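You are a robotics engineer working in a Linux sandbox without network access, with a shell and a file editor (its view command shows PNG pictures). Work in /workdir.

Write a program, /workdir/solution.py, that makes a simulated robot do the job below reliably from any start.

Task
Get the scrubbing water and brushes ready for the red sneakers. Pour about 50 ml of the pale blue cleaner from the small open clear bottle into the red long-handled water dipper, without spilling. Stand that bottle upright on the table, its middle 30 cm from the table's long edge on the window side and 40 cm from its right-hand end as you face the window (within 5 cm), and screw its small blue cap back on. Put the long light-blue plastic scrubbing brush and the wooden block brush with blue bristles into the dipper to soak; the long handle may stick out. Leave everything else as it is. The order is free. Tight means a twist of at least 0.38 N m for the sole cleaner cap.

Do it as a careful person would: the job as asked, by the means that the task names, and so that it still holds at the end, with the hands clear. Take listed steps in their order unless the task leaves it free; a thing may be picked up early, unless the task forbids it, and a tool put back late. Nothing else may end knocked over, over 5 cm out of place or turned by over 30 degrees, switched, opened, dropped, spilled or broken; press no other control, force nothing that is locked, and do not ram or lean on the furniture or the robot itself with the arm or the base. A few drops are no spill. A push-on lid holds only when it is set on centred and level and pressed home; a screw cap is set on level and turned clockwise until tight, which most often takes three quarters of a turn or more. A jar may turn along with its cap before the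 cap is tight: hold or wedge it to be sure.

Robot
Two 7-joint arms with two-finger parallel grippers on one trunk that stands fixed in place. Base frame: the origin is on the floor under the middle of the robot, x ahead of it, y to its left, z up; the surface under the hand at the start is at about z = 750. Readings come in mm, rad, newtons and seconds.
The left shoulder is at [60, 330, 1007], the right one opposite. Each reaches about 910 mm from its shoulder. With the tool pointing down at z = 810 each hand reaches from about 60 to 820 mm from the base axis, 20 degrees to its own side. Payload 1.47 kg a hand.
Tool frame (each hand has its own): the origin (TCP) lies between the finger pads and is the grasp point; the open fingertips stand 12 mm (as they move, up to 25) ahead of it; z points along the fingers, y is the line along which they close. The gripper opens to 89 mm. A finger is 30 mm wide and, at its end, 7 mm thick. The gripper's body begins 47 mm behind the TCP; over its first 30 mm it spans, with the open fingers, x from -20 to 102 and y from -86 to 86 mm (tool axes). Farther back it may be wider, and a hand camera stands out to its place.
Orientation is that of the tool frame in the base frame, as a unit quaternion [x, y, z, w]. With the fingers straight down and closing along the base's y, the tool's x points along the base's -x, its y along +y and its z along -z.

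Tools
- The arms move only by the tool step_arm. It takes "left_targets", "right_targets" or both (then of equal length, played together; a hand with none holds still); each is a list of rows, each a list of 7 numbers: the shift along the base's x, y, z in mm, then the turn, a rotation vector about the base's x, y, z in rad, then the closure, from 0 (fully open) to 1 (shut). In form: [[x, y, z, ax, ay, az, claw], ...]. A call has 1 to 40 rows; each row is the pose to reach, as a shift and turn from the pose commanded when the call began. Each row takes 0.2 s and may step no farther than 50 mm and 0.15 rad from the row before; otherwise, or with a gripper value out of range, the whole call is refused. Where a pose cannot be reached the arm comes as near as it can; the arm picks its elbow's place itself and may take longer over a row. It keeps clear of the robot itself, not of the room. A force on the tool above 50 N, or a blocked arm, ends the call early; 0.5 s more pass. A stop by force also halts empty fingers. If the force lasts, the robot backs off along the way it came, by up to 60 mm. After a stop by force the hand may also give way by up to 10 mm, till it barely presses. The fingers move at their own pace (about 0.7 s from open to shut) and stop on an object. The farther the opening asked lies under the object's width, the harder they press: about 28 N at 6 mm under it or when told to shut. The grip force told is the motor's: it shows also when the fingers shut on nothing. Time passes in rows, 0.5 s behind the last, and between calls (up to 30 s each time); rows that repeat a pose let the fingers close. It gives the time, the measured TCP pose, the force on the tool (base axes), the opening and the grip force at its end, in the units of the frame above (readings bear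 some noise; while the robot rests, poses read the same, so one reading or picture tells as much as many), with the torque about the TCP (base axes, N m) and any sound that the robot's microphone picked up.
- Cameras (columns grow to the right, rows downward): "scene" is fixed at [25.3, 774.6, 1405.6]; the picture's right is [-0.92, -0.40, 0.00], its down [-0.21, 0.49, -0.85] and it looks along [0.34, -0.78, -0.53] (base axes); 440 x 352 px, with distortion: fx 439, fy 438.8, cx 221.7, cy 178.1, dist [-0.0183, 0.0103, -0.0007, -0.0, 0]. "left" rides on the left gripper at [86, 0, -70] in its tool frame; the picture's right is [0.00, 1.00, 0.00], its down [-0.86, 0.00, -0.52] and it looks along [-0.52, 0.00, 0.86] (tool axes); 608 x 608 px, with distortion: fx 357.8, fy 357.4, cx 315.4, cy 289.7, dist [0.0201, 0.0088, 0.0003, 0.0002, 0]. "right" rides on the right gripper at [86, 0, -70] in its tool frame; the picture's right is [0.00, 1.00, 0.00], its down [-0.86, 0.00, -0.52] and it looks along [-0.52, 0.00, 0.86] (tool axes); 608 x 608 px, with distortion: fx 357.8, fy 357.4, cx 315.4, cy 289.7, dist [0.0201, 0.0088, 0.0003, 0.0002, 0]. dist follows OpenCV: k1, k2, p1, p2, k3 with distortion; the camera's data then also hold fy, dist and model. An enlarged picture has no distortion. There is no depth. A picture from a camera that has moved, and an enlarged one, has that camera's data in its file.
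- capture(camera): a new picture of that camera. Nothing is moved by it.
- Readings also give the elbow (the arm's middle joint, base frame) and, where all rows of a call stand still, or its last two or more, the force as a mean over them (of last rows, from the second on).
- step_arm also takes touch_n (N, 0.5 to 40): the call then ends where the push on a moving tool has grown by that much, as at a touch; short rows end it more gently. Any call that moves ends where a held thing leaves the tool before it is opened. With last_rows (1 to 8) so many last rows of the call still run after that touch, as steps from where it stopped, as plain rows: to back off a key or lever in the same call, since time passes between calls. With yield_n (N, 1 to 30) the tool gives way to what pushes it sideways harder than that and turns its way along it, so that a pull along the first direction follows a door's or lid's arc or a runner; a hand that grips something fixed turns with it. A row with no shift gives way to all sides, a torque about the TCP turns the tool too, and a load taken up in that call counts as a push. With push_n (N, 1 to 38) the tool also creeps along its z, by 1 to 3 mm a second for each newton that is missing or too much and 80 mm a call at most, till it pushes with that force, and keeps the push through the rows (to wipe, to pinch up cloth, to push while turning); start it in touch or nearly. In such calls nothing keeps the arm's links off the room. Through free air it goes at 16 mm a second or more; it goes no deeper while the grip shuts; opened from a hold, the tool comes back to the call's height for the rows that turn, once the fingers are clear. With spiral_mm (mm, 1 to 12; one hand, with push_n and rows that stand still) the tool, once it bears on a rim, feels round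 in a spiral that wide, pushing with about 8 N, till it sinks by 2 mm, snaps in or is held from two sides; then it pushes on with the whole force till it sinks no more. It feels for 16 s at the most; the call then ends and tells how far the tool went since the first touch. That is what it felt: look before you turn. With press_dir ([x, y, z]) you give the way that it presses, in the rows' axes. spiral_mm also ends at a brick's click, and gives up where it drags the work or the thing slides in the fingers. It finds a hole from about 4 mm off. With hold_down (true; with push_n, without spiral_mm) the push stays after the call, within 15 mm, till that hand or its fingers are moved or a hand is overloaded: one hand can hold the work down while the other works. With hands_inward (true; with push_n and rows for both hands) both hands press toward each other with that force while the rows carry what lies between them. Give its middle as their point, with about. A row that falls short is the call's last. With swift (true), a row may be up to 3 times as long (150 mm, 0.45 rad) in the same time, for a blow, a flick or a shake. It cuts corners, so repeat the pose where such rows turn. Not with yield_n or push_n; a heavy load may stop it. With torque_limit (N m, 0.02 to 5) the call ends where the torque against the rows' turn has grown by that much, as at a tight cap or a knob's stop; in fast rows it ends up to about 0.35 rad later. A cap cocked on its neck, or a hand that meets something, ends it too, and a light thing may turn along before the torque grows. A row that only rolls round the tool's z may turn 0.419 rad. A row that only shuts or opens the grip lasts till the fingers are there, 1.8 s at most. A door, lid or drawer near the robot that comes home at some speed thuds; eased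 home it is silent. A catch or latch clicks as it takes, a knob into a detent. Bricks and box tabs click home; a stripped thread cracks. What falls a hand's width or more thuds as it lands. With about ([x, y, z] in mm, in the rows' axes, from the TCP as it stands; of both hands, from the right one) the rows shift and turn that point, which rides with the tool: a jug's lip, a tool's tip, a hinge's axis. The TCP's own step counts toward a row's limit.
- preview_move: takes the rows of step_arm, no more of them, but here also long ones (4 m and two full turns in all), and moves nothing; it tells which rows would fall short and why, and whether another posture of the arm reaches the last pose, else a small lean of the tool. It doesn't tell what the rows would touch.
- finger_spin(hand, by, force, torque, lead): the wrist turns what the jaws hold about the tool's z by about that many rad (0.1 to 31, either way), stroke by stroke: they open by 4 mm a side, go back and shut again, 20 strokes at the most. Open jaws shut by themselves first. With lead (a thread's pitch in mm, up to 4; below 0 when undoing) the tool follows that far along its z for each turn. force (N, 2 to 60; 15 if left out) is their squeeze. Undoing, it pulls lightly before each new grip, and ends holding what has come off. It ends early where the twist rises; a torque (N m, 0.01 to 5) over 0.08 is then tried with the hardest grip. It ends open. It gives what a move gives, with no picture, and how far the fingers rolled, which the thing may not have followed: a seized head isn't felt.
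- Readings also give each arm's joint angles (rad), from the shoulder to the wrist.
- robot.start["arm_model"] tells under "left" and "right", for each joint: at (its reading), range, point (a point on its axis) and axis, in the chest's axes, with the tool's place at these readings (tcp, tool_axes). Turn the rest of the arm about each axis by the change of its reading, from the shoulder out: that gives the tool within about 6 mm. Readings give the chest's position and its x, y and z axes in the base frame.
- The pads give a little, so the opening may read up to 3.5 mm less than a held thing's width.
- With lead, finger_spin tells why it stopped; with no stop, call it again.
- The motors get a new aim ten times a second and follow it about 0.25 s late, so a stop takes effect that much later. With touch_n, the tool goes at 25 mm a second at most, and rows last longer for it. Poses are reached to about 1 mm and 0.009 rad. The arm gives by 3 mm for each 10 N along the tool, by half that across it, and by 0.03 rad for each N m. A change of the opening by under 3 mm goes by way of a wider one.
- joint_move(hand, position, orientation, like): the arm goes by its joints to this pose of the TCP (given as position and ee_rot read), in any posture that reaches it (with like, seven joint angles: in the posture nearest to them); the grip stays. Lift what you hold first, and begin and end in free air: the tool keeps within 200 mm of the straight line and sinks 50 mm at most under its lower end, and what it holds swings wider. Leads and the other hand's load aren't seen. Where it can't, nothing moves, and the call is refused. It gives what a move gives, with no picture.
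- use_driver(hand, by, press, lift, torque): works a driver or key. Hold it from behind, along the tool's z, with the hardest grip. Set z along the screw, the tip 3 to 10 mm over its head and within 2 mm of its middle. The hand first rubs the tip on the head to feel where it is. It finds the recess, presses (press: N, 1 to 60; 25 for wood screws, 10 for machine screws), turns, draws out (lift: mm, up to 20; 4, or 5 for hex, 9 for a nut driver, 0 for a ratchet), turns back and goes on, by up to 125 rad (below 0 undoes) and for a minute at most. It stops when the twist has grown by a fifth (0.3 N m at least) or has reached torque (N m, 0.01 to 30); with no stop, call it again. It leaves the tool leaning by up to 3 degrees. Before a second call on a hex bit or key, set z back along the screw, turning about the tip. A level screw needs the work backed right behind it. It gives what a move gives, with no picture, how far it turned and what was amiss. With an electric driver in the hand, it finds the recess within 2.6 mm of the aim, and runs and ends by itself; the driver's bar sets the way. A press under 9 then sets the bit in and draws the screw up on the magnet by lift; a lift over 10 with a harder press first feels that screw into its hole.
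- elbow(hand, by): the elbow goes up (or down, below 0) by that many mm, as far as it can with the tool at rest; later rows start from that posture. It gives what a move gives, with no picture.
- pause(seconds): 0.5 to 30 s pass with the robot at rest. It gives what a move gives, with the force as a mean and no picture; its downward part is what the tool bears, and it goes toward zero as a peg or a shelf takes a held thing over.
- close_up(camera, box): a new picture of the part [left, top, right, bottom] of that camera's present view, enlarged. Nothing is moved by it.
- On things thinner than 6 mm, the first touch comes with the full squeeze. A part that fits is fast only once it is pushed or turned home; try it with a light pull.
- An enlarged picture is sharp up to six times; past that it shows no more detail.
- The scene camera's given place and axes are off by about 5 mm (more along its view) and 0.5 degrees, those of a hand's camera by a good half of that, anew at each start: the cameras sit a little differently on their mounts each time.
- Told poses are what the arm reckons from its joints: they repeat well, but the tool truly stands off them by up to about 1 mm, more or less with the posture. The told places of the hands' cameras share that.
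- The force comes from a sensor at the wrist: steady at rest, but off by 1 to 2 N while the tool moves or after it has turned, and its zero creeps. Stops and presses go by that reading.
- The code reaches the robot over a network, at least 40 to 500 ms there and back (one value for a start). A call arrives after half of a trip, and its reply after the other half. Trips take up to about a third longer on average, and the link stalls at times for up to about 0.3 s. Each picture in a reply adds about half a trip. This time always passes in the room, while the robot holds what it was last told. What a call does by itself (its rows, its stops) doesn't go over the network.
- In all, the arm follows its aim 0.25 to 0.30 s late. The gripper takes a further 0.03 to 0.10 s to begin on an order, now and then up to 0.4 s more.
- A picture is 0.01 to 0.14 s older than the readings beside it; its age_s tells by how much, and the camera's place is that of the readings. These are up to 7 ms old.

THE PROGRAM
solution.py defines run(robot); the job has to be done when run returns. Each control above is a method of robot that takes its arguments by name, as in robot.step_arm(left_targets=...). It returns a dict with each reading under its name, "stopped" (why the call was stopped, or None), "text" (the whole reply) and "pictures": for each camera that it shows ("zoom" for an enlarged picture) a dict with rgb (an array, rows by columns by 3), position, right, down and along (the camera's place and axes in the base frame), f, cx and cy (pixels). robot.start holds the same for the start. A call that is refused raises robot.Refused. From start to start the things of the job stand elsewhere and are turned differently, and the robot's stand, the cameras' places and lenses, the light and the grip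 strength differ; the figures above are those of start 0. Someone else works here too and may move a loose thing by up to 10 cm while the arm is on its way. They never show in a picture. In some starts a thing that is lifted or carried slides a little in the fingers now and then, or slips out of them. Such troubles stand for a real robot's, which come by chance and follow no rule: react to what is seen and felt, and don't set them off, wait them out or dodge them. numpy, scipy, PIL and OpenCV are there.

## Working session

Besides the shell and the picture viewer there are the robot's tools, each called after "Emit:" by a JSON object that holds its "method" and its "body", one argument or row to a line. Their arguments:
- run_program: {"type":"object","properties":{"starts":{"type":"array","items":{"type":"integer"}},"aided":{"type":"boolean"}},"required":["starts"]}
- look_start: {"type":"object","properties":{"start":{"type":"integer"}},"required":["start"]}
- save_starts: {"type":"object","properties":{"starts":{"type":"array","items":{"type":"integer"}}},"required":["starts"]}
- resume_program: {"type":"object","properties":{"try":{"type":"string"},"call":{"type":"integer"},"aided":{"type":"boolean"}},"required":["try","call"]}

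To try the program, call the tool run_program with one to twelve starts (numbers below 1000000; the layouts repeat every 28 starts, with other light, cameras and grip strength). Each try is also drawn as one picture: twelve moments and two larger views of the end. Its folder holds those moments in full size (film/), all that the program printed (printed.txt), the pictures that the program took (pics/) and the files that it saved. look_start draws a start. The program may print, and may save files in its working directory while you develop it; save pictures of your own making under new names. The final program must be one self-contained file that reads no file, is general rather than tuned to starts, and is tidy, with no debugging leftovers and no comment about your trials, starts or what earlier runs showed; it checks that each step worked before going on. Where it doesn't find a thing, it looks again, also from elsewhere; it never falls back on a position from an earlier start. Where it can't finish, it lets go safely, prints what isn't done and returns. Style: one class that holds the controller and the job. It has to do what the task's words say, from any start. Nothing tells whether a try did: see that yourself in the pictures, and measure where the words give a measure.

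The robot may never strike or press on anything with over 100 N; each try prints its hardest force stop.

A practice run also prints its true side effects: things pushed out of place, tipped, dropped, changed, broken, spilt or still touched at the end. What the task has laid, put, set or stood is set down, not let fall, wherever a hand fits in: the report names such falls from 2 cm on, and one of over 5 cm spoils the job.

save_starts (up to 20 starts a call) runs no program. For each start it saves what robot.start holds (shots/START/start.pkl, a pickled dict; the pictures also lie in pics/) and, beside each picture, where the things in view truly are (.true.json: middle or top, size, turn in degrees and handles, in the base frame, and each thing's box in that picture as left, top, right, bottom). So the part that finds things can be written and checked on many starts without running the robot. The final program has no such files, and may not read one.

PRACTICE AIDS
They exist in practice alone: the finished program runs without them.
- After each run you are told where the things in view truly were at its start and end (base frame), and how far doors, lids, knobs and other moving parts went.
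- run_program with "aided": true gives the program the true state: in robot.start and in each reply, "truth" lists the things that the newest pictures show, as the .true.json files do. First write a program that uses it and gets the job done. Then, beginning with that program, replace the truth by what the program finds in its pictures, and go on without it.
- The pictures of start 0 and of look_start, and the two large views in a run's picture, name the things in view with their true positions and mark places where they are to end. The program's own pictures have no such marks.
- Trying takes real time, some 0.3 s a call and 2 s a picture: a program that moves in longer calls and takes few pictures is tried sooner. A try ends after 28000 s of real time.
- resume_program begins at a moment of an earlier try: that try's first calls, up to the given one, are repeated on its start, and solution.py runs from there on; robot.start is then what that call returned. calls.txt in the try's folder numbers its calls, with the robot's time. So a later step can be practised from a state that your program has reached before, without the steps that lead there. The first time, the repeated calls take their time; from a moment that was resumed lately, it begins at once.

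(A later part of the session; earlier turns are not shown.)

```bash
cd /workdir/dev; cat src/a_head.py; cat src/d_job.py | head -420
```

```text
"""Gets the scrubbing water and the brushes ready for the red sneakers.

The robot surveys the table with its hand cameras, pours the cleaner into the dipper, stands the
bottle at its place, screws the cap on while the other hand holds the bottle, and lays both brushes
into the dipper. Lengths are in mm and angles in degrees unless a name says otherwise.
"""
import contextlib
import itertools

import cv2
import numpy as np
from scipy import ndimage, optimize
from scipy.spatial.transform import Rotation

UP = np.array([0.0, 0.0, 1.0])
TABLE = 750.0               # height of the table top
HIGH = 310.0                # the hands travel this far above the table
CARRY = 190.0               # and the foot of a carried thing this far
FULL_OPENING, BOTTLE_OPENING = 88.7, 72.0

# The job's measures.
DOSE_ML = 50.0
FROM_WINDOW_EDGE, FROM_RIGHT_END = 300.0, 400.0
TIGHT_NM = 0.38

# Round things as (radius, height) from the foot up, and every thing's length, width and height.
BOTTLE = [(22, 0), (22, 90), (12, 103), (12, 116)]
CAP = [(15, 0), (15, 14)]
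BOWL = [(64, 0), (68, 5), (78, 110), (84, 113), (84, 117)]
SIZE = {"bottle": (44, 44, 116), "cap": (30, 30, 14), "dipper": (168, 168, 117),
        "long brush": (235, 40, 30), "block brush": (112, 34, 43)}
BOTTLE_WALL = 1.0
WATER = 65.0                # depth of the water in the dipper
LIP_HEAD = 3.5              # the liquid stands this far above the lip when the flow dies down
CAP_SEAT = 109.0            # height of the cap's lower edge where it meets the bottle's thread

# The things' colours: ranges of hue and of saturation, and the least brightness.
COLOUR = {"bottle": ((198, 230), (0.12, 0.8), 60), "cap": ((195, 220), (0.45, 1), 60),
          "dipper": ((-12, 10), (0.75, 1), 60), "long brush": ((198, 235), (0.12, 0.7), 70),
          "block brush": ((12, 40), (0.3, 0.9), 35)}

# Places (x, y) and tool azimuths from which the table is surveyed; each hand rests at its last one.
LOOKOUTS = {"right": [((560, -130), 0), ((560, -440), 0)], "left": [((520, 100), 0), ((350, 210), -35)]}
SPARE_LOOKOUTS = {"right": [((330, -200), 20), ((680, -250), 0)], "left": [((300, 20), -45), ((450, 340), 0)]}

# Cells of the space over the table.
CELL = 10.0
GRID = np.stack(np.meshgrid(np.arange(100, 1100, CELL), np.arange(-800, 700, CELL), TABLE + np.arange(5, 200, CELL),
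                            indexing="ij"), -1)


# ---------------------------------------------------------------- geometry

def heading(azimuth):
    """The level unit vector that points along an azimuth."""
    return np.array([np.cos(np.radians(azimuth)), np.sin(np.radians(azimuth)), 0.0])


def azimuth_of(vector):
    return float(np.degrees(np.arctan2(vector[1], vector[0])))


def on_table(xy):
    return np.array([xy[0], xy[1], TABLE])


def apart(a, b):
    """The level distance between two points."""
    return float(np.hypot(a[0] - b[0], a[1] - b[1]))


def turned(axis, angle):
    return Rotation.from_rotvec(np.asarray(axis) * np.radians(angle)).as_matrix()


def frame(azimuth, pitch, camera_below=False):
    """Tool axes with the fingers along an azimuth, pitched down, and closing level."""
    z = heading(azimuth) * np.cos(np.radians(pitch)) - UP * np.sin(np.radians(pitch))
    y = heading(azimuth + (90 if camera_below else -90))
    return np.column_stack([np.cross(y, z), y, z])


def turned_surface(profile):
    """Points all over the side of a round thing, about its foot."""
    radii, heights = np.array(profile, float).T
    height, angle = np.meshgrid(np.linspace(0, heights[-1], int(heights[-1]) + 1), np.radians(np.arange(0, 360, 3)))
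    radius = np.interp(height, heights, radii)
    return np.stack([radius * np.cos(angle), radius * np.sin(angle), height], -1).reshape(-1, 3)


def between(start, end, shares):
    """Positions and axes at those shares of the straight way between two poses."""
    turn = Rotation.from_matrix(end[1] @ start[1].T).as_rotvec()
    shares = np.asarray(shares)[:, None]
    return start[0] + shares * (end[0] - start[0]), Rotation.from_rotvec(shares * turn).as_matrix() @ start[1]


def angle_between(axes, other):
    return float(np.degrees(Rotation.from_matrix(other @ axes.T).magnitude()))


def raised(pose, by):
    return pose[0] + UP * by, pose[1]


def at_height(pose, height):
    return on_table(pose[0]) + UP * height, pose[1]


def backed_off(pose, by):
    return pose[0] - pose[1][:, 2] * by, pose[1]


def footprint(name, thing, margin):
    """The cells of the grid over a thing, widened by a margin."""
    length, width, _ = SIZE[name]
    offset, along = (GRID[:, :, :1] - thing["at"])[..., :2], heading(thing.get("azimuth", 0))[:2]
    nearest = np.clip(offset @ along, (width - length) / 2, (length - width) / 2)[..., None] * along
    return np.linalg.norm(offset - nearest, axis=-1) <= width / 2 + margin


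def bottle_volume(level):
    """The millilitres in the upright bottle at a level below its shoulder."""
    return np.pi * (BOTTLE[0][0] - BOTTLE_WALL) ** 2 * (level - BOTTLE_WALL) / 1000


def tilt_to_keep(volume):
    """The tilt at which the bottle keeps that many millilitres."""
    radii, heights = np.array(BOTTLE, float).T
    x, z = np.meshgrid(np.arange(-radii[0], radii[0], 0.25), np.arange(BOTTLE_WALL, heights[-1], 0.25))
    cells = 2 * np.sqrt(np.maximum((np.interp(z, heights, radii) - BOTTLE_WALL) ** 2 - x * x, 0)) / 16000
    tilts = np.radians(np.arange(110, 30, -1))
    kept = [cells[(z - heights[-1]) * np.cos(tilt) - (x - radii[-1] + BOTTLE_WALL) * np.sin(tilt) < LIP_HEAD].sum()
            for tilt in tilts]
    return float(np.degrees(np.interp(volume, kept, tilts)))


# ---------------------------------------------------------------- the arms

def fingertip_lead(opening):
    """How far the fingertips stand ahead of the TCP."""
    return float(np.interp(opening, [0, 30, 60, 89], [25, 24, 19.5, 12]))


def hand_spheres(opening):
    """The gripper, its camera and the wrist as rows of x, y, z and radius in the tool frame."""
    tip, knuckle = fingertip_lead(opening), np.interp(opening, [0, 89], [48, 86])
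    spheres = [(0, y, -67, 25) for y in (-28, 0, 28)]
    spheres += [(0, 0, -170, 40), (0, 0, -210, 42), (0, 0, -250, 44), (-46, 0, -90, 18), (-46, 0, -105, 18)]
    spheres += [(91, 0, -80, 20), (60, 0, -103, 10)]
    for side in (-1, 1):
        spheres += [(x, side * (opening / 2 + 4), tip - back, 5.5) for x in (-10, 0, 10) for back in (5, 18, 31)]
        spheres += [(x, side * (opening / 2 + 11), tip - 45, 9) for x in (-7, 7)]
        spheres += [(0, side * (opening / 2 + knuckle + 4) / 2, tip - 56, 10), (0, side * (knuckle - 8), tip - 68, 9)]
        spheres += [(0, side * 19, -97, 32), (0, side * 10, -130, 37)]
    return np.array(spheres, float)


# ---------------------------------------------------------------- the robot and its job

class Job:
    """Controls both arms and does the job. A step that goes amiss raises RuntimeError and is tried anew."""

    def __init__(self, robot):
        self.robot = robot
        self.state = robot.start
        self.arms = {hand: read_arm(robot.start, hand) for hand in LOOKOUTS}
        self.closure = {hand: 0.0 for hand in LOOKOUTS}
        self.load = {hand: None for hand in LOOKOUTS}
        self.things = {}
        self.clutter = np.zeros(GRID.shape[:3], bool)
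        self.goal = None
        self.full_volume = None
        self.cap_rest = None
        self.cap_turn = 0.0

    # ------------------------------------------------------------ moving

    def pose(self, hand):
        return np.array(self.state[f"{hand}_position"], float), Rotation.from_quat(self.state[f"{hand}_ee_rot"]).as_matrix()

    def nearer_hand(self, point):
        return min(self.arms, key=lambda hand: apart(self.arms[hand]["links"][0], point))

    @staticmethod
    def other(hand):
        return "left" if hand == "right" else "right"

    def rows(self, hand, poses):
        position, axes = self.pose(hand)
        return [[*map(float, p - position), *map(float, Rotation.from_matrix(a @ axes.T).as_rotvec()), self.closure[hand]]
                for p, a in poses]

    def step(self, hand, rows, **options):
        """Runs rows and tells whether a touch or twist that was asked for ended them."""
        self.state = self.robot.step_arm(**{f"{hand}_targets": rows}, **options)
        stopped, load = self.state["stopped"], self.load[hand]
        if load and self.state[f"{hand}_width"] < load["width"] / 2:
            self.load[hand] = None
            self.things.pop(load["name"], None)
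            raise RuntimeError(f"the {load['name']} slipped out of the {hand} hand")
        if stopped and "asked" not in stopped:
            raise RuntimeError(stopped)
        return bool(stopped)

    def move(self, hand, *poses, stride=45.0, turn=7.5, **options):
        """Goes straight from pose to pose, by at most that stride and turn in a row; tells of a touch."""
        way, start = [], self.pose(hand)
        for end in poses:
            count = int(max(np.linalg.norm(end[0] - start[0]) / stride, angle_between(start[1], end[1]) / turn)) + 1
            way += zip(*between(start, end, np.arange(1, count + 1) / count))
            start = end
        while way:
            part = list(itertools.takewhile(lambda pose: angle_between(self.pose(hand)[1], pose[1]) < 170, way[:40]))
            way = way[len(part):]
            if self.step(hand, self.rows(hand, part), **options):
                return True
            position, axes = self.pose(hand)
            if np.linalg.norm(position - part[-1][0]) > 8 or angle_between(axes, part[-1][1]) > 4:
                raise RuntimeError(f"the {hand} hand fell short of its aim")
        return False

    def grip(self, hand, opening):
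        self.closure[hand] = float(1 - opening / FULL_OPENING)
        self.step(hand, self.rows(hand, [self.pose(hand)]))

    def take(self, hand, name, widths, pose):
        """Shuts the fingers on a thing that has that foot and those axes, and notes how it sits in the hand."""
        self.grip(hand, 0)
        width = self.state[f"{hand}_width"]
        if not widths[0] < width < widths[1]:
            self.grip(hand, min(max(width, widths[1]) + 12, FULL_OPENING))
            raise RuntimeError(f"the grip on the {name} is {width:.0f} mm wide")
        position, axes = self.pose(hand)
        seat = axes.T @ (pose[0] - position), axes.T @ pose[1]
        self.load[hand] = {"name": name, "width": width, "rest": (position, axes), "first seat": seat, "seat": seat}

    def let_go(self, hand, opening):
        self.load[hand] = None
        self.grip(hand, opening)

    def held_pose(self, hand, seat="seat"):
        """The foot and axes of what the hand holds."""
        (position, axes), (foot, thing_axes) = self.pose(hand), self.load[hand][seat]
        return position + axes @ foot, axes @ thing_axes

    @staticmethod
    def tool_for(seat, foot, axes):
        """The tool pose that gives a thing which sits so in the hand that foot and those axes."""
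        tool = axes @ seat[1].T
        return foot - tool @ seat[0], tool

    def reach_down(self, hand, grasp):
        """Lowers the open fingers round a thing, feeling for what may be in their way."""
        self.move(hand, raised(grasp, 45), stride=25)
        if self.move(hand, grasp, stride=5, touch_n=10) and self.pose(hand)[0][2] > grasp[0][2] + 3:
            raise RuntimeError(f"the {hand} hand met something on its way down")

    def set_down(self, hand, pose):
        """Lowers the load toward a pose at which it should stand, until it is felt to."""
        for _ in range(3):
            if not self.move(hand, raised(pose, -12), stride=3, touch_n=3):
                raise RuntimeError(f"the {self.load[hand]['name']} met nothing to stand on")
            if self.pose(hand)[0][2] < pose[0][2] + 3:
                break

    def rise(self, hand):
        if self.pose(hand)[0][2] < TABLE + HIGH - 25:
            self.move(hand, at_height(self.pose(hand), HIGH))

    def clear_hand(self, hand):
        """Puts what the hand holds back where it last rested, lets go and rises."""
        load = self.load[hand]
        if load and np.linalg.norm(self.pose(hand)[0] - load["rest"][0]) > 10:
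            self.rise(hand)
            self.move(hand, at_height(load["rest"], HIGH), raised(load["rest"], 80), stride=30, turn=6)
            self.set_down(hand, load["rest"])
        if load:
            self.let_go(hand, load["width"] * 1.5)
        self.rise(hand)
        self.grip(hand, FULL_OPENING)

    def room(self, without):
        """How far each cell of the grid is from the clutter and from the job's things but one."""
        solid = self.clutter.copy()
        for name, thing in self.things.items():
            if name != without:
                solid |= footprint(name, thing, 0) & (GRID[..., 2] < TABLE + SIZE[name][2])
        return (ndimage.distance_transform_edt(~np.pad(solid, ((0, 0), (0, 0), (0, 9)))) - 0.3) * CELL

    def in_reach(self, hand, poses):
        return "every row is in reach" in self.robot.preview_move(**{f"{hand}_targets": self.rows(hand, poses)})["text"]

    def choose(self, hand, options, route, opening, without=None):
        """Picks from options, which map to their costs, the one whose route(*option) suits the arm best.

        The hand ends at that route's first pose: straight if it holds something, else by its joints.
        """
        arm, keys, loaded = self.arms[hand], list(options), self.load[hand] is not None
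        routes = [[self.pose(hand)] * loaded + route(*key) for key in keys]
        present = np.array([self.state[f"{hand}_joint angles"]])
        seeds = [present if loaded else seed_postures(arm, poses[0][0]) for poses in routes]
        costs, postures = rate_routes(arm, routes, seeds, opening, self.room(without))
        costs += list(options.values())
        for index in np.argsort(costs)[:8]:
            poses = routes[index]
            if not loaded:
                self.rise(hand)
                try:
                    self.state = self.robot.joint_move(hand=hand, position=poses[0][0].tolist(), like=postures[index].tolist(),
                                                       orientation=Rotation.from_matrix(poses[0][1]).as_quat().tolist())
                except self.robot.Refused:
                    continue
                if self.state["stopped"]:
                    raise RuntimeError(self.state["stopped"])
            if len(poses) == 1 or self.in_reach(hand, poses[1:]):
                if loaded:
                    self.move(hand, poses[1], stride=30, turn=6)
                return keys[index]
        raise RuntimeError(f"the {hand} arm finds no way to its work")

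    def go_to(self, hand, place, azimuth, pitch=59):
        """Brings the hand high over a place, its camera looking down."""
        def route(swing):
            return [(on_table(place) + UP * 400, frame(azimuth + swing, pitch))]

        position, axes = self.pose(hand)
        if np.linalg.norm(position - route(0)[0][0]) > 10 or angle_between(axes, route(0)[0][1]) > 25:
            self.choose(hand, {(0,): 0, (-20,): 5, (20,): 5}, route, FULL_OPENING)

    def rest(self, hand):
        self.go_to(hand, *LOOKOUTS[hand][-1])

    # ------------------------------------------------------------ looking

    def look(self, hand):
        """The hand camera's picture, prepared, along with where the hand's own parts are."""
        position, axes = self.pose(hand)
        spheres = hand_spheres(self.state[f"{hand}_width"])
        spheres[:, :3] = position + spheres[:, :3] @ axes.T
        return {**prepare(self.robot.capture(camera=hand)["pictures"][hand]), "hand": spheres}

    def survey(self, wanted):
        """Finds the things, the clutter and the bottle's place, from more lookouts while any is missing."""
        pictures, sightings = [self.look(hand) for hand in self.arms], {name: [] for name in SEE}
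        for lookouts in (LOOKOUTS, SPARE_LOOKOUTS):
            for hand, places in lookouts.items():
                for place, azimuth in places:
                    self.go_to(hand, place, azimuth)
                    pictures.append(self.look(hand))
                    for name, see in SEE.items():
                        thing = see(pictures[-1])
                        if thing:
                            sightings[name].append((apart(thing["at"], place) - 400 * thing.get("share", 1), thing))
                self.rest(hand)
            for picture in pictures:
                picture["bare"] = bare_table(picture)
            corner = see_table_corner(pictures) if self.goal is None else None
            if corner:
                self.goal = corner[0] - heading(corner[1]) * FROM_WINDOW_EDGE + heading(corner[1] + 90) * FROM_RIGHT_END
            if self.goal is not None and all(sightings[name] for name in wanted):
                break
        if self.goal is None:
            raise RuntimeError("the table's edges are not to be seen")
        self.things = {name: min(seen, key=lambda sighting: sighting[0])[1] for name, seen in sightings.items() if seen}
        self.clutter = carve_clutter(pictures)
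        for name, thing in self.things.items():
            self.clutter &= ~footprint(name, thing, 18)

    def where(self, name):
        if name not in self.things:
            raise RuntimeError(f"the {name} is not to be seen")
        return self.things[name]

    def still_there(self, name, picture):
        """Notes where the picture shows a thing, and tells whether that is where it was thought to be."""
        before, now = self.where(name), SEE[name](picture)
        if now is None:
            raise RuntimeError(f"the {name} is not where it was")
        if name == "block brush":
            now["azimuth"] = before["azimuth"] + (now["azimuth"] - before["azimuth"] + 90) % 180 - 90
        self.things[name] = now
        swing = (now.get("azimuth", 0) - before.get("azimuth", 0) + 180) % 360 - 180
        return apart(before["at"], now["at"]) < 20 and abs(swing) < 20

    def approach(self, hand, name, options, route, opening):
        """Follows the best route to its third pose, looking at the thing on the way; plans anew if it has moved.

        Gives the option taken and the last picture.
        """
        for _ in range(4):
            option = self.choose(hand, options, route, opening, without=name)
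            self.closure[hand] = float(1 - opening / FULL_OPENING)
            for stop in (1, 2):
                self.move(hand, route(*option)[stop])
                picture = self.look(hand)
                if not self.still_there(name, picture):
                    break
            else:
                return option, picture
        raise RuntimeError(f"the {name} does not stay in one place")

    def watch(self, hand, name):
        """Takes a picture of a thing from above and from the hand's own side, out of the other arm's way."""
        azimuth = -70 if hand == "left" else 70
        self.go_to(hand, self.where(name)["at"] - heading(azimuth) * 210, azimuth, pitch=50)
        return self.look(hand)

    def check_seat(self, hand):
        """Looks at the held bottle or cap, notes how it has slid since it was first looked at, and tells how far."""
        load = self.load[hand]
        slide, share = see_slide(self.look(hand), load["name"], self.held_pose(hand, "first seat"),
                                 load.get("slide", np.zeros(5)))
        if share < 0.45:
            raise RuntimeError(f"the {load['name']} does not sit well in the fingers")
        load["slide"] = slide
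        change = (slide - load.setdefault("first slide", slide)) * [1, 0, 1, 0, 1]
        load["seat"] = slid(load["first seat"], SIZE[load["name"]][2], change * (abs(change).max() > 1))
        return np.linalg.norm(change)

    # ------------------------------------------------------------ the cleaner

    @staticmethod
    def pouring_pose(dipper, azimuth, tilt):
        """The bottle's foot and axes when it is tilted along an azimuth with its lip over the dipper."""
        axes = turned(UP, azimuth) @ turned([0, 1, 0], tilt)
        lip = (dipper - heading(azimuth) * np.interp(tilt, [0, 70], [60, 35])
               + UP * np.interp(tilt, [0, 50, 70, 85], [CARRY + BOTTLE[-1][1], 205, 170, 155]))
        return lip - axes @ [BOTTLE[-1][0], 0, BOTTLE[-1][1]], axes

    def side_options(self, hand, place, best):
        """Azimuths for a grip from the side, and their costs: the wrist needs some angle off the arm's own line."""
        outward = azimuth_of(place - self.arms[hand]["links"][0])
        return {(outward + side * swing,): abs(swing - best) / 6 for side in (-1, 1) for swing in range(best - 8, 90, 8)}

    def side_route(self, azimuth):
        """The way from above to a grip on the middle of the standing bottle."""
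        grasp = self.where("bottle")["at"] + UP * 50, frame(azimuth, 20)
        near = backed_off(grasp, 100)
        return [at_height(near, HIGH), at_height(near, 160), near, grasp]

    def measure(self, picture):
        level = see_level(picture, self.where("bottle")["foot"])
        if level is None:
            raise RuntimeError("the cleaner's level does not show")
        return bottle_volume(level)

    def lift_bottle(self, hand, azimuth):
        grasp = self.side_route(azimuth)[-1]
        self.move(hand, grasp, stride=20)
        self.take(hand, "bottle", (39, 48), (on_table(self.pose(hand)[0]), turned(UP, azimuth)))
        self.check_seat(hand)
        self.move(hand, raised(grasp, CARRY), stride=25)

    def pour(self, hand, keep):
        """Tilts the held bottle over the dipper until it keeps that many millilitres.

        Tells whether it did: a bottle that has slid far in the fingers needs a new grip first.
        """
        def tilted(azimuth, tilt):
            return self.tool_for(self.load[hand]["seat"], *self.pouring_pose(self.where("dipper")["at"], azimuth, tilt))

        def route(azimuth):
            return [tilted(azimuth, tilt) for tilt in (0, 25, 50, 70, final + 4, 50, 0)]

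        final, present = tilt_to_keep(keep), azimuth_of(self.pose(hand)[1][:, 2])
        dry = tilt_to_keep(self.full_volume) - 14
        options = {(present + swing,): abs(swing) / 100 for swing in range(-90, 91, 10)}
        for _ in range(4):
            if self.check_seat(hand) > 15:
                return False
            azimuth, = self.choose(hand, options, route, SIZE["bottle"][1], without="bottle")
            if self.check_seat(hand) > 15:
                return False
            if self.still_there("dipper", self.look(self.other(hand))):
                self.move(hand, *(tilted(azimuth, tilt) for tilt in np.linspace(0, dry, 14)))
                self.check_seat(hand)
                if self.still_there("dipper", self.look(self.other(hand))):
                    break
                self.move(hand, raised(self.pose(hand), 60))
        else:
            raise RuntimeError("the dipper does not stay in one place")
        self.move(hand, *(tilted(azimuth, tilt) for tilt in np.linspace(dry, final - 4, 13)))
        with contextlib.suppress(RuntimeError):
            self.check_seat(hand)
        tilts = [*np.linspace(final - 3, final, 4), *[final] * 18, *np.linspace(final - 3, 0, 15)]
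        self.move(hand, *(tilted(azimuth, tilt) for tilt in tilts))
        return True

    def stand_bottle(self, hand):
        """Stands the held bottle at its place and backs off; gives the hand's azimuth and a picture of the bottle."""
        def standing(azimuth):
            return self.tool_for(self.load[hand]["seat"], self.goal, turned(UP, azimuth))

        def route(azimuth):
            away = backed_off(standing(azimuth), 100)
            return [raised(standing(azimuth), CARRY), standing(azimuth), away, at_height(away, HIGH)]

        azimuth, = self.choose(hand, self.side_options(hand, self.goal, 32), route, BOTTLE_OPENING, without="bottle")
        self.check_seat(hand)
        self.move(hand, raised(standing(azimuth), 60), stride=30)
        self.check_seat(hand)
        self.set_down(hand, standing(azimuth))
        self.check_seat(hand)
        foot = self.held_pose(hand)[0]
        if foot[2] > TABLE + 9:
            raise RuntimeError("something lies at the bottle's place")
        self.things["bottle"] = {"at": on_table(foot)}
        self.let_go(hand, BOTTLE_OPENING)
        self.move(hand, self.side_route(azimuth)[2], stride=25)
        picture = self.look(hand)
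        if not self.still_there("bottle", picture):
            raise RuntimeError("the bottle is not where it was stood")
        return azimuth, picture

    def pour_cleaner(self):
        """Pours the dose and stands the bottle at its place; reads the level there and adds what is missing."""
        def route(azimuth, swing):
            way = self.side_route(azimuth)
            seat = way[-1][1].T @ (self.where("bottle")["at"] - way[-1][0]), way[-1][1].T @ turned(UP, azimuth)
            pouring = [self.pouring_pose(self.where("dipper")["at"], azimuth + swing, tilt) for tilt in (0, 50, 92)]
            return way + [raised(way[-1], CARRY)] + [self.tool_for(seat, *pose) for pose in pouring]

        hand = self.nearer_hand(self.goal)
        self.still_there("dipper", self.watch(self.other(hand), "dipper"))
        options = {(azimuth, swing): cost + abs(swing) / 100 for swing in (-50, -25, 0, 25, 50)
                   for (azimuth,), cost in self.side_options(hand, self.where("bottle")["at"], 32).items()}
        (azimuth, _), picture = self.approach(hand, "bottle", options, route, BOTTLE_OPENING)
        self.full_volume = self.full_volume or self.measure(picture)
        keep = self.full_volume - DOSE_ML
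        for _ in range(7):
            poured = self.full_volume - self.measure(picture)
            if poured > DOSE_ML - 5:
                print(f"Poured about {poured:.0f} ml of the cleaner.")
                return
            self.lift_bottle(hand, azimuth)
            if self.pour(hand, keep):
                keep -= 4
            azimuth, picture = self.stand_bottle(hand)
        raise RuntimeError("too little cleaner comes out")

    def place_bottle(self):
        """Checks that the bottle stands at its place, and takes it there if it does not."""
        hand = self.nearer_hand(self.goal)
        self.still_there("bottle", self.watch(hand, "bottle"))
        place = self.where("bottle")["at"]
        if apart(place, self.goal) > 22:
            options = self.side_options(hand, place, 32)
            (azimuth,), _ = self.approach(hand, "bottle", options, self.side_route, BOTTLE_OPENING)
            self.lift_bottle(hand, azimuth)
            self.stand_bottle(hand)
            self.rise(hand)

    # ------------------------------------------------------------ the cap

    def over_bottle(self, azimuth):
        return self.where("bottle")["at"] + UP * (CAP_SEAT + 75), frame(azimuth, 90)

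    def pick_cap(self, hand, facing):
        """Picks up the cap, pinching it from two sides first so that it sits on the tool's axis."""
        height = 1.5 + fingertip_lead(SIZE["cap"][1])

        def route(azimuth, swing):
            first, second = ((self.where("cap")["at"] + UP * height, frame(a, 90)) for a in (azimuth + swing, azimuth))
            return [at_height(first, HIGH), at_height(first, 170), at_height(first, 75), first, second,
                    raised(second, CARRY), *(self.over_bottle(facing + turn) for turn in (90, 0, -90))]

        options = {(azimuth, swing): 0 if swing else 15 for azimuth in range(-150, 151, 15) for swing in (-90, 0, 90)}
        (azimuth, swing), _ = self.approach(hand, "cap", options, route, 52)
        first, second, lifted = route(azimuth, swing)[3:6]
        self.reach_down(hand, first)
        self.grip(hand, SIZE["cap"][1] - 3)
        pinched = self.pose(hand)[0]
        self.grip(hand, 46)
        self.move(hand, (pinched, second[1]), turn=8)
        position, ahead = self.pose(hand)[0], heading(azimuth)
        foot = on_table(position + ahead * ((pinched - position) @ ahead))
```

```bash
cd /workdir/dev; sed -n '420,700p' src/d_job.py
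```

```text
        foot = on_table(position + ahead * ((pinched - position) @ ahead))
        self.take(hand, "cap", (26, 33), (foot, turned(UP, azimuth)))
        self.cap_rest = self.pose(hand)
        self.check_seat(hand)
        self.move(hand, lifted, stride=30)

    def centre_on_bottle(self, hand, facing):
        """Finds the bottle's axis from two looks a quarter turn apart, between which the camera's error turns along."""
        for _ in range(4):
            sightings = []
            for turn in (90, 0):
                self.move(hand, self.over_bottle(facing + turn))
                if not self.still_there("bottle", self.look(hand)):
                    break
                sightings.append(self.where("bottle")["at"])
            else:
                first, second = sightings
                self.things["bottle"] = {"at": (first + second + np.cross(UP, first - second)) / 2}
                return
        raise RuntimeError("the bottle does not stay in one place")

    def feel_rim(self, hand):
        """Presses the held cap on the rim and lifts it again; gives the way to the neck, from where the cap bore."""
        touch, readings = self.pose(hand), []
        edge = self.held_pose(hand)[0] - touch[0]
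        for lift in (-2.5, 4):
            self.step(hand, self.rows(hand, [raised(touch, lift)] * 4))
            readings.append([self.state[f"{hand}_ft_force"], self.state[f"{hand}_ft_torque"]])
        force, torque = np.subtract(*readings)
        return heading(azimuth_of(np.cross(UP, 1000 * torque - np.cross(edge, force))))

    def seat_cap(self, hand, facing):
        """Sets the held cap level on the neck; while it lands on the rim, lifts it and aims nearer to the neck."""
        def seated():
            return self.tool_for(self.load[hand]["seat"], aim, turned(UP, facing))

        aim = self.where("bottle")["at"] + UP * CAP_SEAT
        self.check_seat(hand)
        self.move(hand, raised(seated(), 16), stride=15)
        for _ in range(14):
            self.move(hand, raised(seated(), 11))
            if not self.move(hand, raised(seated(), -5), stride=1.5, touch_n=3):
                raise RuntimeError("the cap does not meet the bottle")
            self.check_seat(hand)
            if self.held_pose(hand)[0][2] < aim[2] + 3.5:
                self.load[hand]["rest"], self.cap_turn = self.pose(hand), 0.0
                return
            aim = aim + 0.8 * self.feel_rim(hand)
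        raise RuntimeError("the cap does not go over the neck")

    def hold_bottle(self, hand):
        """Grips the standing bottle from the side, camera below, under the other hand; gives its azimuth."""
        def route(azimuth):
            grasp = foot + UP * 74 - heading(azimuth) * 8, frame(azimuth, 27, camera_below=True)
            return [at_height(backed_off(grasp, 120), HIGH), backed_off(grasp, 120), backed_off(grasp, 10), grasp]

        foot = self.where("bottle")["at"]
        azimuth, = self.choose(hand, self.side_options(hand, foot, 22), route, BOTTLE_OPENING, without="bottle")
        self.grip(hand, BOTTLE_OPENING)
        for pose, stride in zip(route(azimuth)[1:], (45, 15, 4)):
            self.move(hand, pose, stride=stride)
        self.take(hand, "bottle", (39, 48), (foot, np.eye(3)))
        return azimuth

    def twist_cap(self, hand, start, end, **options):
        """Turns the cap on the neck to an azimuth, from a new grip at another if the hand is open; tells of a stop."""
        if not self.load[hand]:
            place = self.where("bottle")["at"] + UP * (CAP_SEAT + 23 - min(self.cap_turn, 360) / 90)
            self.move(hand, (place, frame(start, 90)), stride=10, turn=8)
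            self.take(hand, "cap", (26, 33), (place, np.eye(3)))
        position, axes = self.pose(hand)
        stopped = self.move(hand, (position, frame(end, 90)), turn=4.5, **options)
        self.cap_turn -= np.degrees(Rotation.from_matrix(self.pose(hand)[1] @ axes.T).as_rotvec()[2])
        return stopped

    def screw_cap(self, hand, azimuth):
        """Turns the cap clockwise until it resists twice running; tells whether that was far enough to be home."""
        stops = 0
        while stops < 2:
            if self.cap_turn > 1080:
                raise RuntimeError("the cap does not get tight")
            limit = TIGHT_NM + (0.1 if self.cap_turn < 600 else 0.02)
            stops = stops + 1 if self.twist_cap(hand, azimuth + 45, azimuth - 45, push_n=4, torque_limit=limit) else 0
            self.let_go(hand, 42)
        return self.cap_turn > 220

    def unscrew_cap(self, hand, azimuth):
        """Takes off a cap that has jammed askew, so that it can be laid down and picked up anew."""
        while self.cap_turn > -30:
            self.let_go(hand, 42)
            self.twist_cap(hand, azimuth - 45, azimuth + 45)
        self.move(hand, raised(self.pose(hand), 20), stride=3, touch_n=10)
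        self.load[hand]["rest"] = self.cap_rest

    def close_bottle(self):
        """Sets the cap on the bottle and screws it tight while the other hand holds the bottle."""
        hand = self.nearer_hand(self.goal)
        holder = self.other(hand)
        picture = self.watch(hand, "bottle")
        self.still_there("bottle", picture)
        facing = azimuth_of(self.where("bottle")["at"] - self.arms[holder]["links"][0]) + 22
        if shows_capped(picture, self.where("bottle")["foot"]):
            self.choose(hand, {(facing,): 0}, lambda a: [at_height(self.over_bottle(a + turn), HIGH) for turn in (90, 0, -90)], 50)
            self.grip(hand, 50)
            self.centre_on_bottle(hand, facing)
        else:
            self.pick_cap(hand, facing)
            self.centre_on_bottle(hand, facing)
            self.seat_cap(hand, facing)
        azimuth = self.hold_bottle(holder)
        home = self.screw_cap(hand, azimuth)
        if not home:
            self.unscrew_cap(hand, azimuth)
        self.move(hand, raised(self.pose(hand), 70), stride=20)
        self.let_go(holder, BOTTLE_OPENING)
        self.move(holder, backed_off(self.pose(holder), 120), stride=20)
        self.rise(hand)
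        self.rest(holder)
        if not home:
            raise RuntimeError("the cap jammed askew")
        picture = self.watch(hand, "bottle")
        self.still_there("bottle", picture)
        if not shows_capped(picture, self.where("bottle")["foot"]):
            raise RuntimeError("the cap is not on the bottle")
        self.things.pop("cap", None)
        print(f"The cap is tight after {self.cap_turn:.0f} degrees.")

    # ------------------------------------------------------------ the brushes

    def look_into_dipper(self, hand):
        """A picture of the dipper from straight above."""
        azimuth = azimuth_of(self.where("dipper")["at"] - self.arms[hand]["links"][0])
        for _ in range(3):
            self.go_to(hand, self.where("dipper")["at"] - heading(azimuth) * 70, azimuth)
            picture = self.look(hand)
            if self.still_there("dipper", picture):
                break
        return picture

    def bring_to_dipper(self, hand, options, way, opening):
        """Carries a brush to where the dipper shows past it, checks that, and lays it in along way(*option)."""
        def route(*option):
            poses = way(*option)
            azimuth = azimuth_of(poses[0][1][:, 1]) + 90
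            lookout = self.where("dipper")["at"] - heading(azimuth) * 50 + UP * 260, frame(azimuth, 85)
            return [lookout, at_height(poses[0], HIGH), *poses]

        for _ in range(4):
            option = self.choose(hand, options, route, opening, without="dipper")
            if self.still_there("dipper", self.look(hand)):
                break
        above, *poses = way(*option)
        self.move(hand, at_height(above, HIGH), above, stride=30)
        self.move(hand, *poses, stride=5, touch_n=3)
        self.let_go(hand, opening)
        self.move(hand, raised(self.pose(hand), 60), stride=12)
        self.rise(hand)

    def lay_block_brush(self, hand):
        """Grips the block brush across its sides and floats it on the water."""
        def route(flip, pitch, shift):
            brush = self.where("block brush")
            axes = frame(brush["azimuth"] + flip, pitch)
            grasp = brush["at"] + heading(brush["azimuth"]) * shift + UP * 16 - axes[:, 2] * 12, axes
            return [at_height(grasp, HIGH), at_height(grasp, 190), at_height(grasp, 110), grasp, at_height(grasp, 260)]

        def way(azimuth):
            foot = self.where("dipper")["at"] + heading(azimuth + 90) * 10 + UP * (WATER - 9)
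            floating = self.tool_for(self.load[hand]["seat"], foot, turned(UP, azimuth))
            return [raised(floating, 90), floating]

        options = {(flip, pitch, shift): abs(pitch - 90) / 3 + abs(shift) / 4
                   for flip in (0, 180) for pitch in (75, 90, 105) for shift in (-20, 0, 20)}
        option, _ = self.approach(hand, "block brush", options, route, 56)
        *_, grasp, lifted = route(*option)
        self.reach_down(hand, grasp)
        brush = self.things.pop("block brush")
        self.take(hand, "block brush", (24, 48), (brush["at"], turned(UP, brush["azimuth"] + option[0])))
        self.move(hand, lifted, stride=30)
        outward = azimuth_of(self.where("dipper")["at"] - self.arms[hand]["links"][0])
        options = {(outward + swing,): abs(swing) / 10 for swing in range(-30, 31, 15)}
        self.bring_to_dipper(hand, options, way, self.load[hand]["width"] + 10)

    def lay_long_brush(self, hand):
        """Grips the long brush by its shaft and leans it head down in the dipper, nudging the block aside."""
        def route(pitch, back):
            brush = self.where("long brush")
            axes, lookout = frame(brush["azimuth"], pitch), (brush["at"], frame(brush["azimuth"], 70))
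            tips = brush["at"] - heading(brush["azimuth"]) * back + UP * (1.5 + 15 * abs(np.cos(np.radians(pitch))))
            grasp = tips - axes[:, 2] * fingertip_lead(22), axes
            return [*(at_height(lookout, height) for height in (HIGH, 220, 160)), raised(grasp, 45), grasp,
                    at_height(grasp, 260)]

        def way(azimuth):
            dipper, axes = self.where("dipper")["at"], turned(UP, azimuth)
            side = -1 if block_offset @ axes[:, 1] > 0 else 1
            return [self.tool_for(self.load[hand]["seat"], dipper + axes @ tip, axes @ turned([0, 1, 0], 52))
                    for tip in ((8, 30 * side, 135), (8, 30 * side, 35), (32, 16 * side, 12))]

        options = {(pitch, back): abs(pitch - 70) / 3 + abs(back - 20) / 4 for pitch in (70, 80, 90) for back in (5, 20, 35)}
        option, _ = self.approach(hand, "long brush", options, route, 46)
        *_, grasp, lifted = route(*option)
        self.reach_down(hand, grasp)
        brush = self.things.pop("long brush")
        tip = brush["at"] + heading(brush["azimuth"]) * SIZE["long brush"][0] / 2
        self.take(hand, "long brush", (8, 30), (tip, turned(UP, brush["azimuth"])))
        self.move(hand, lifted, stride=30)
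        dipper = self.where("dipper")["at"]
        block = self.things.get("block brush") or {"at": dipper, "azimuth": azimuth_of(dipper - self.arms[hand]["links"][0])}
        block_offset = block["at"] - dipper
        options = {(block["azimuth"] + flip + swing,): abs(swing) / 3 for flip in (0, 180) for swing in range(-45, 46, 15)}
        self.bring_to_dipper(hand, options, way, 36)

    def soak(self, name):
        """Lays a brush into the dipper unless it shows there, and checks that it then does."""
        def soaking(name):
            return see_soaking(picture, name, self.where("dipper")["at"])

        hand = self.nearer_hand(self.things.get(name, self.where("dipper"))["at"])
        self.rest(self.other(hand))
        picture = self.look_into_dipper(hand)
        if soaking("block brush"):
            self.things["block brush"] = soaking("block brush")
        if not soaking(name):
            {"block brush": self.lay_block_brush, "long brush": self.lay_long_brush}[name](hand)
            picture = self.look_into_dipper(hand)
        if not soaking(name):
            raise RuntimeError(f"the {name} does not show in the dipper")
        print(f"The {name} is in the dipper.")

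    # ------------------------------------------------------------ the whole job

    def clear_hands(self):
        for hand in sorted(self.arms, key=lambda hand: -self.pose(hand)[0][2]):
            for _ in range(3):
                with contextlib.suppress(RuntimeError, self.robot.Refused):
                    self.clear_hand(hand)
                    break

    def attempt(self, step, needs):
        """Tries a step; after a mishap clears the hands, surveys the table and tries again. Tells whether it worked."""
        for count in range(5):
            try:
                if count or self.goal is None:
                    self.survey(needs)
                step()
                return True
            except (RuntimeError, self.robot.Refused) as mishap:
                print(f"Mishap: {mishap}.")
                self.clear_hands()
        return False

    def run(self):
        plan = [("pouring the cleaner", self.pour_cleaner, list(SEE)),
                ("screwing the cap on", self.close_bottle, ["bottle", "cap"]),
                ("soaking the block brush", lambda: self.soak("block brush"), ["dipper", "block brush"]),
                ("soaking the long brush", lambda: self.soak("long brush"), ["dipper", "long brush"]),
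                ("standing the bottle at its place", self.place_bottle, ["bottle"])]
        undone = [title for title, step, needs in plan if not self.attempt(step, needs)]
        self.clear_hands()
        print(f"Not done: {'; '.join(undone)}." if undone else "The job is done.")


def run(robot):
    Job(robot).run()
```

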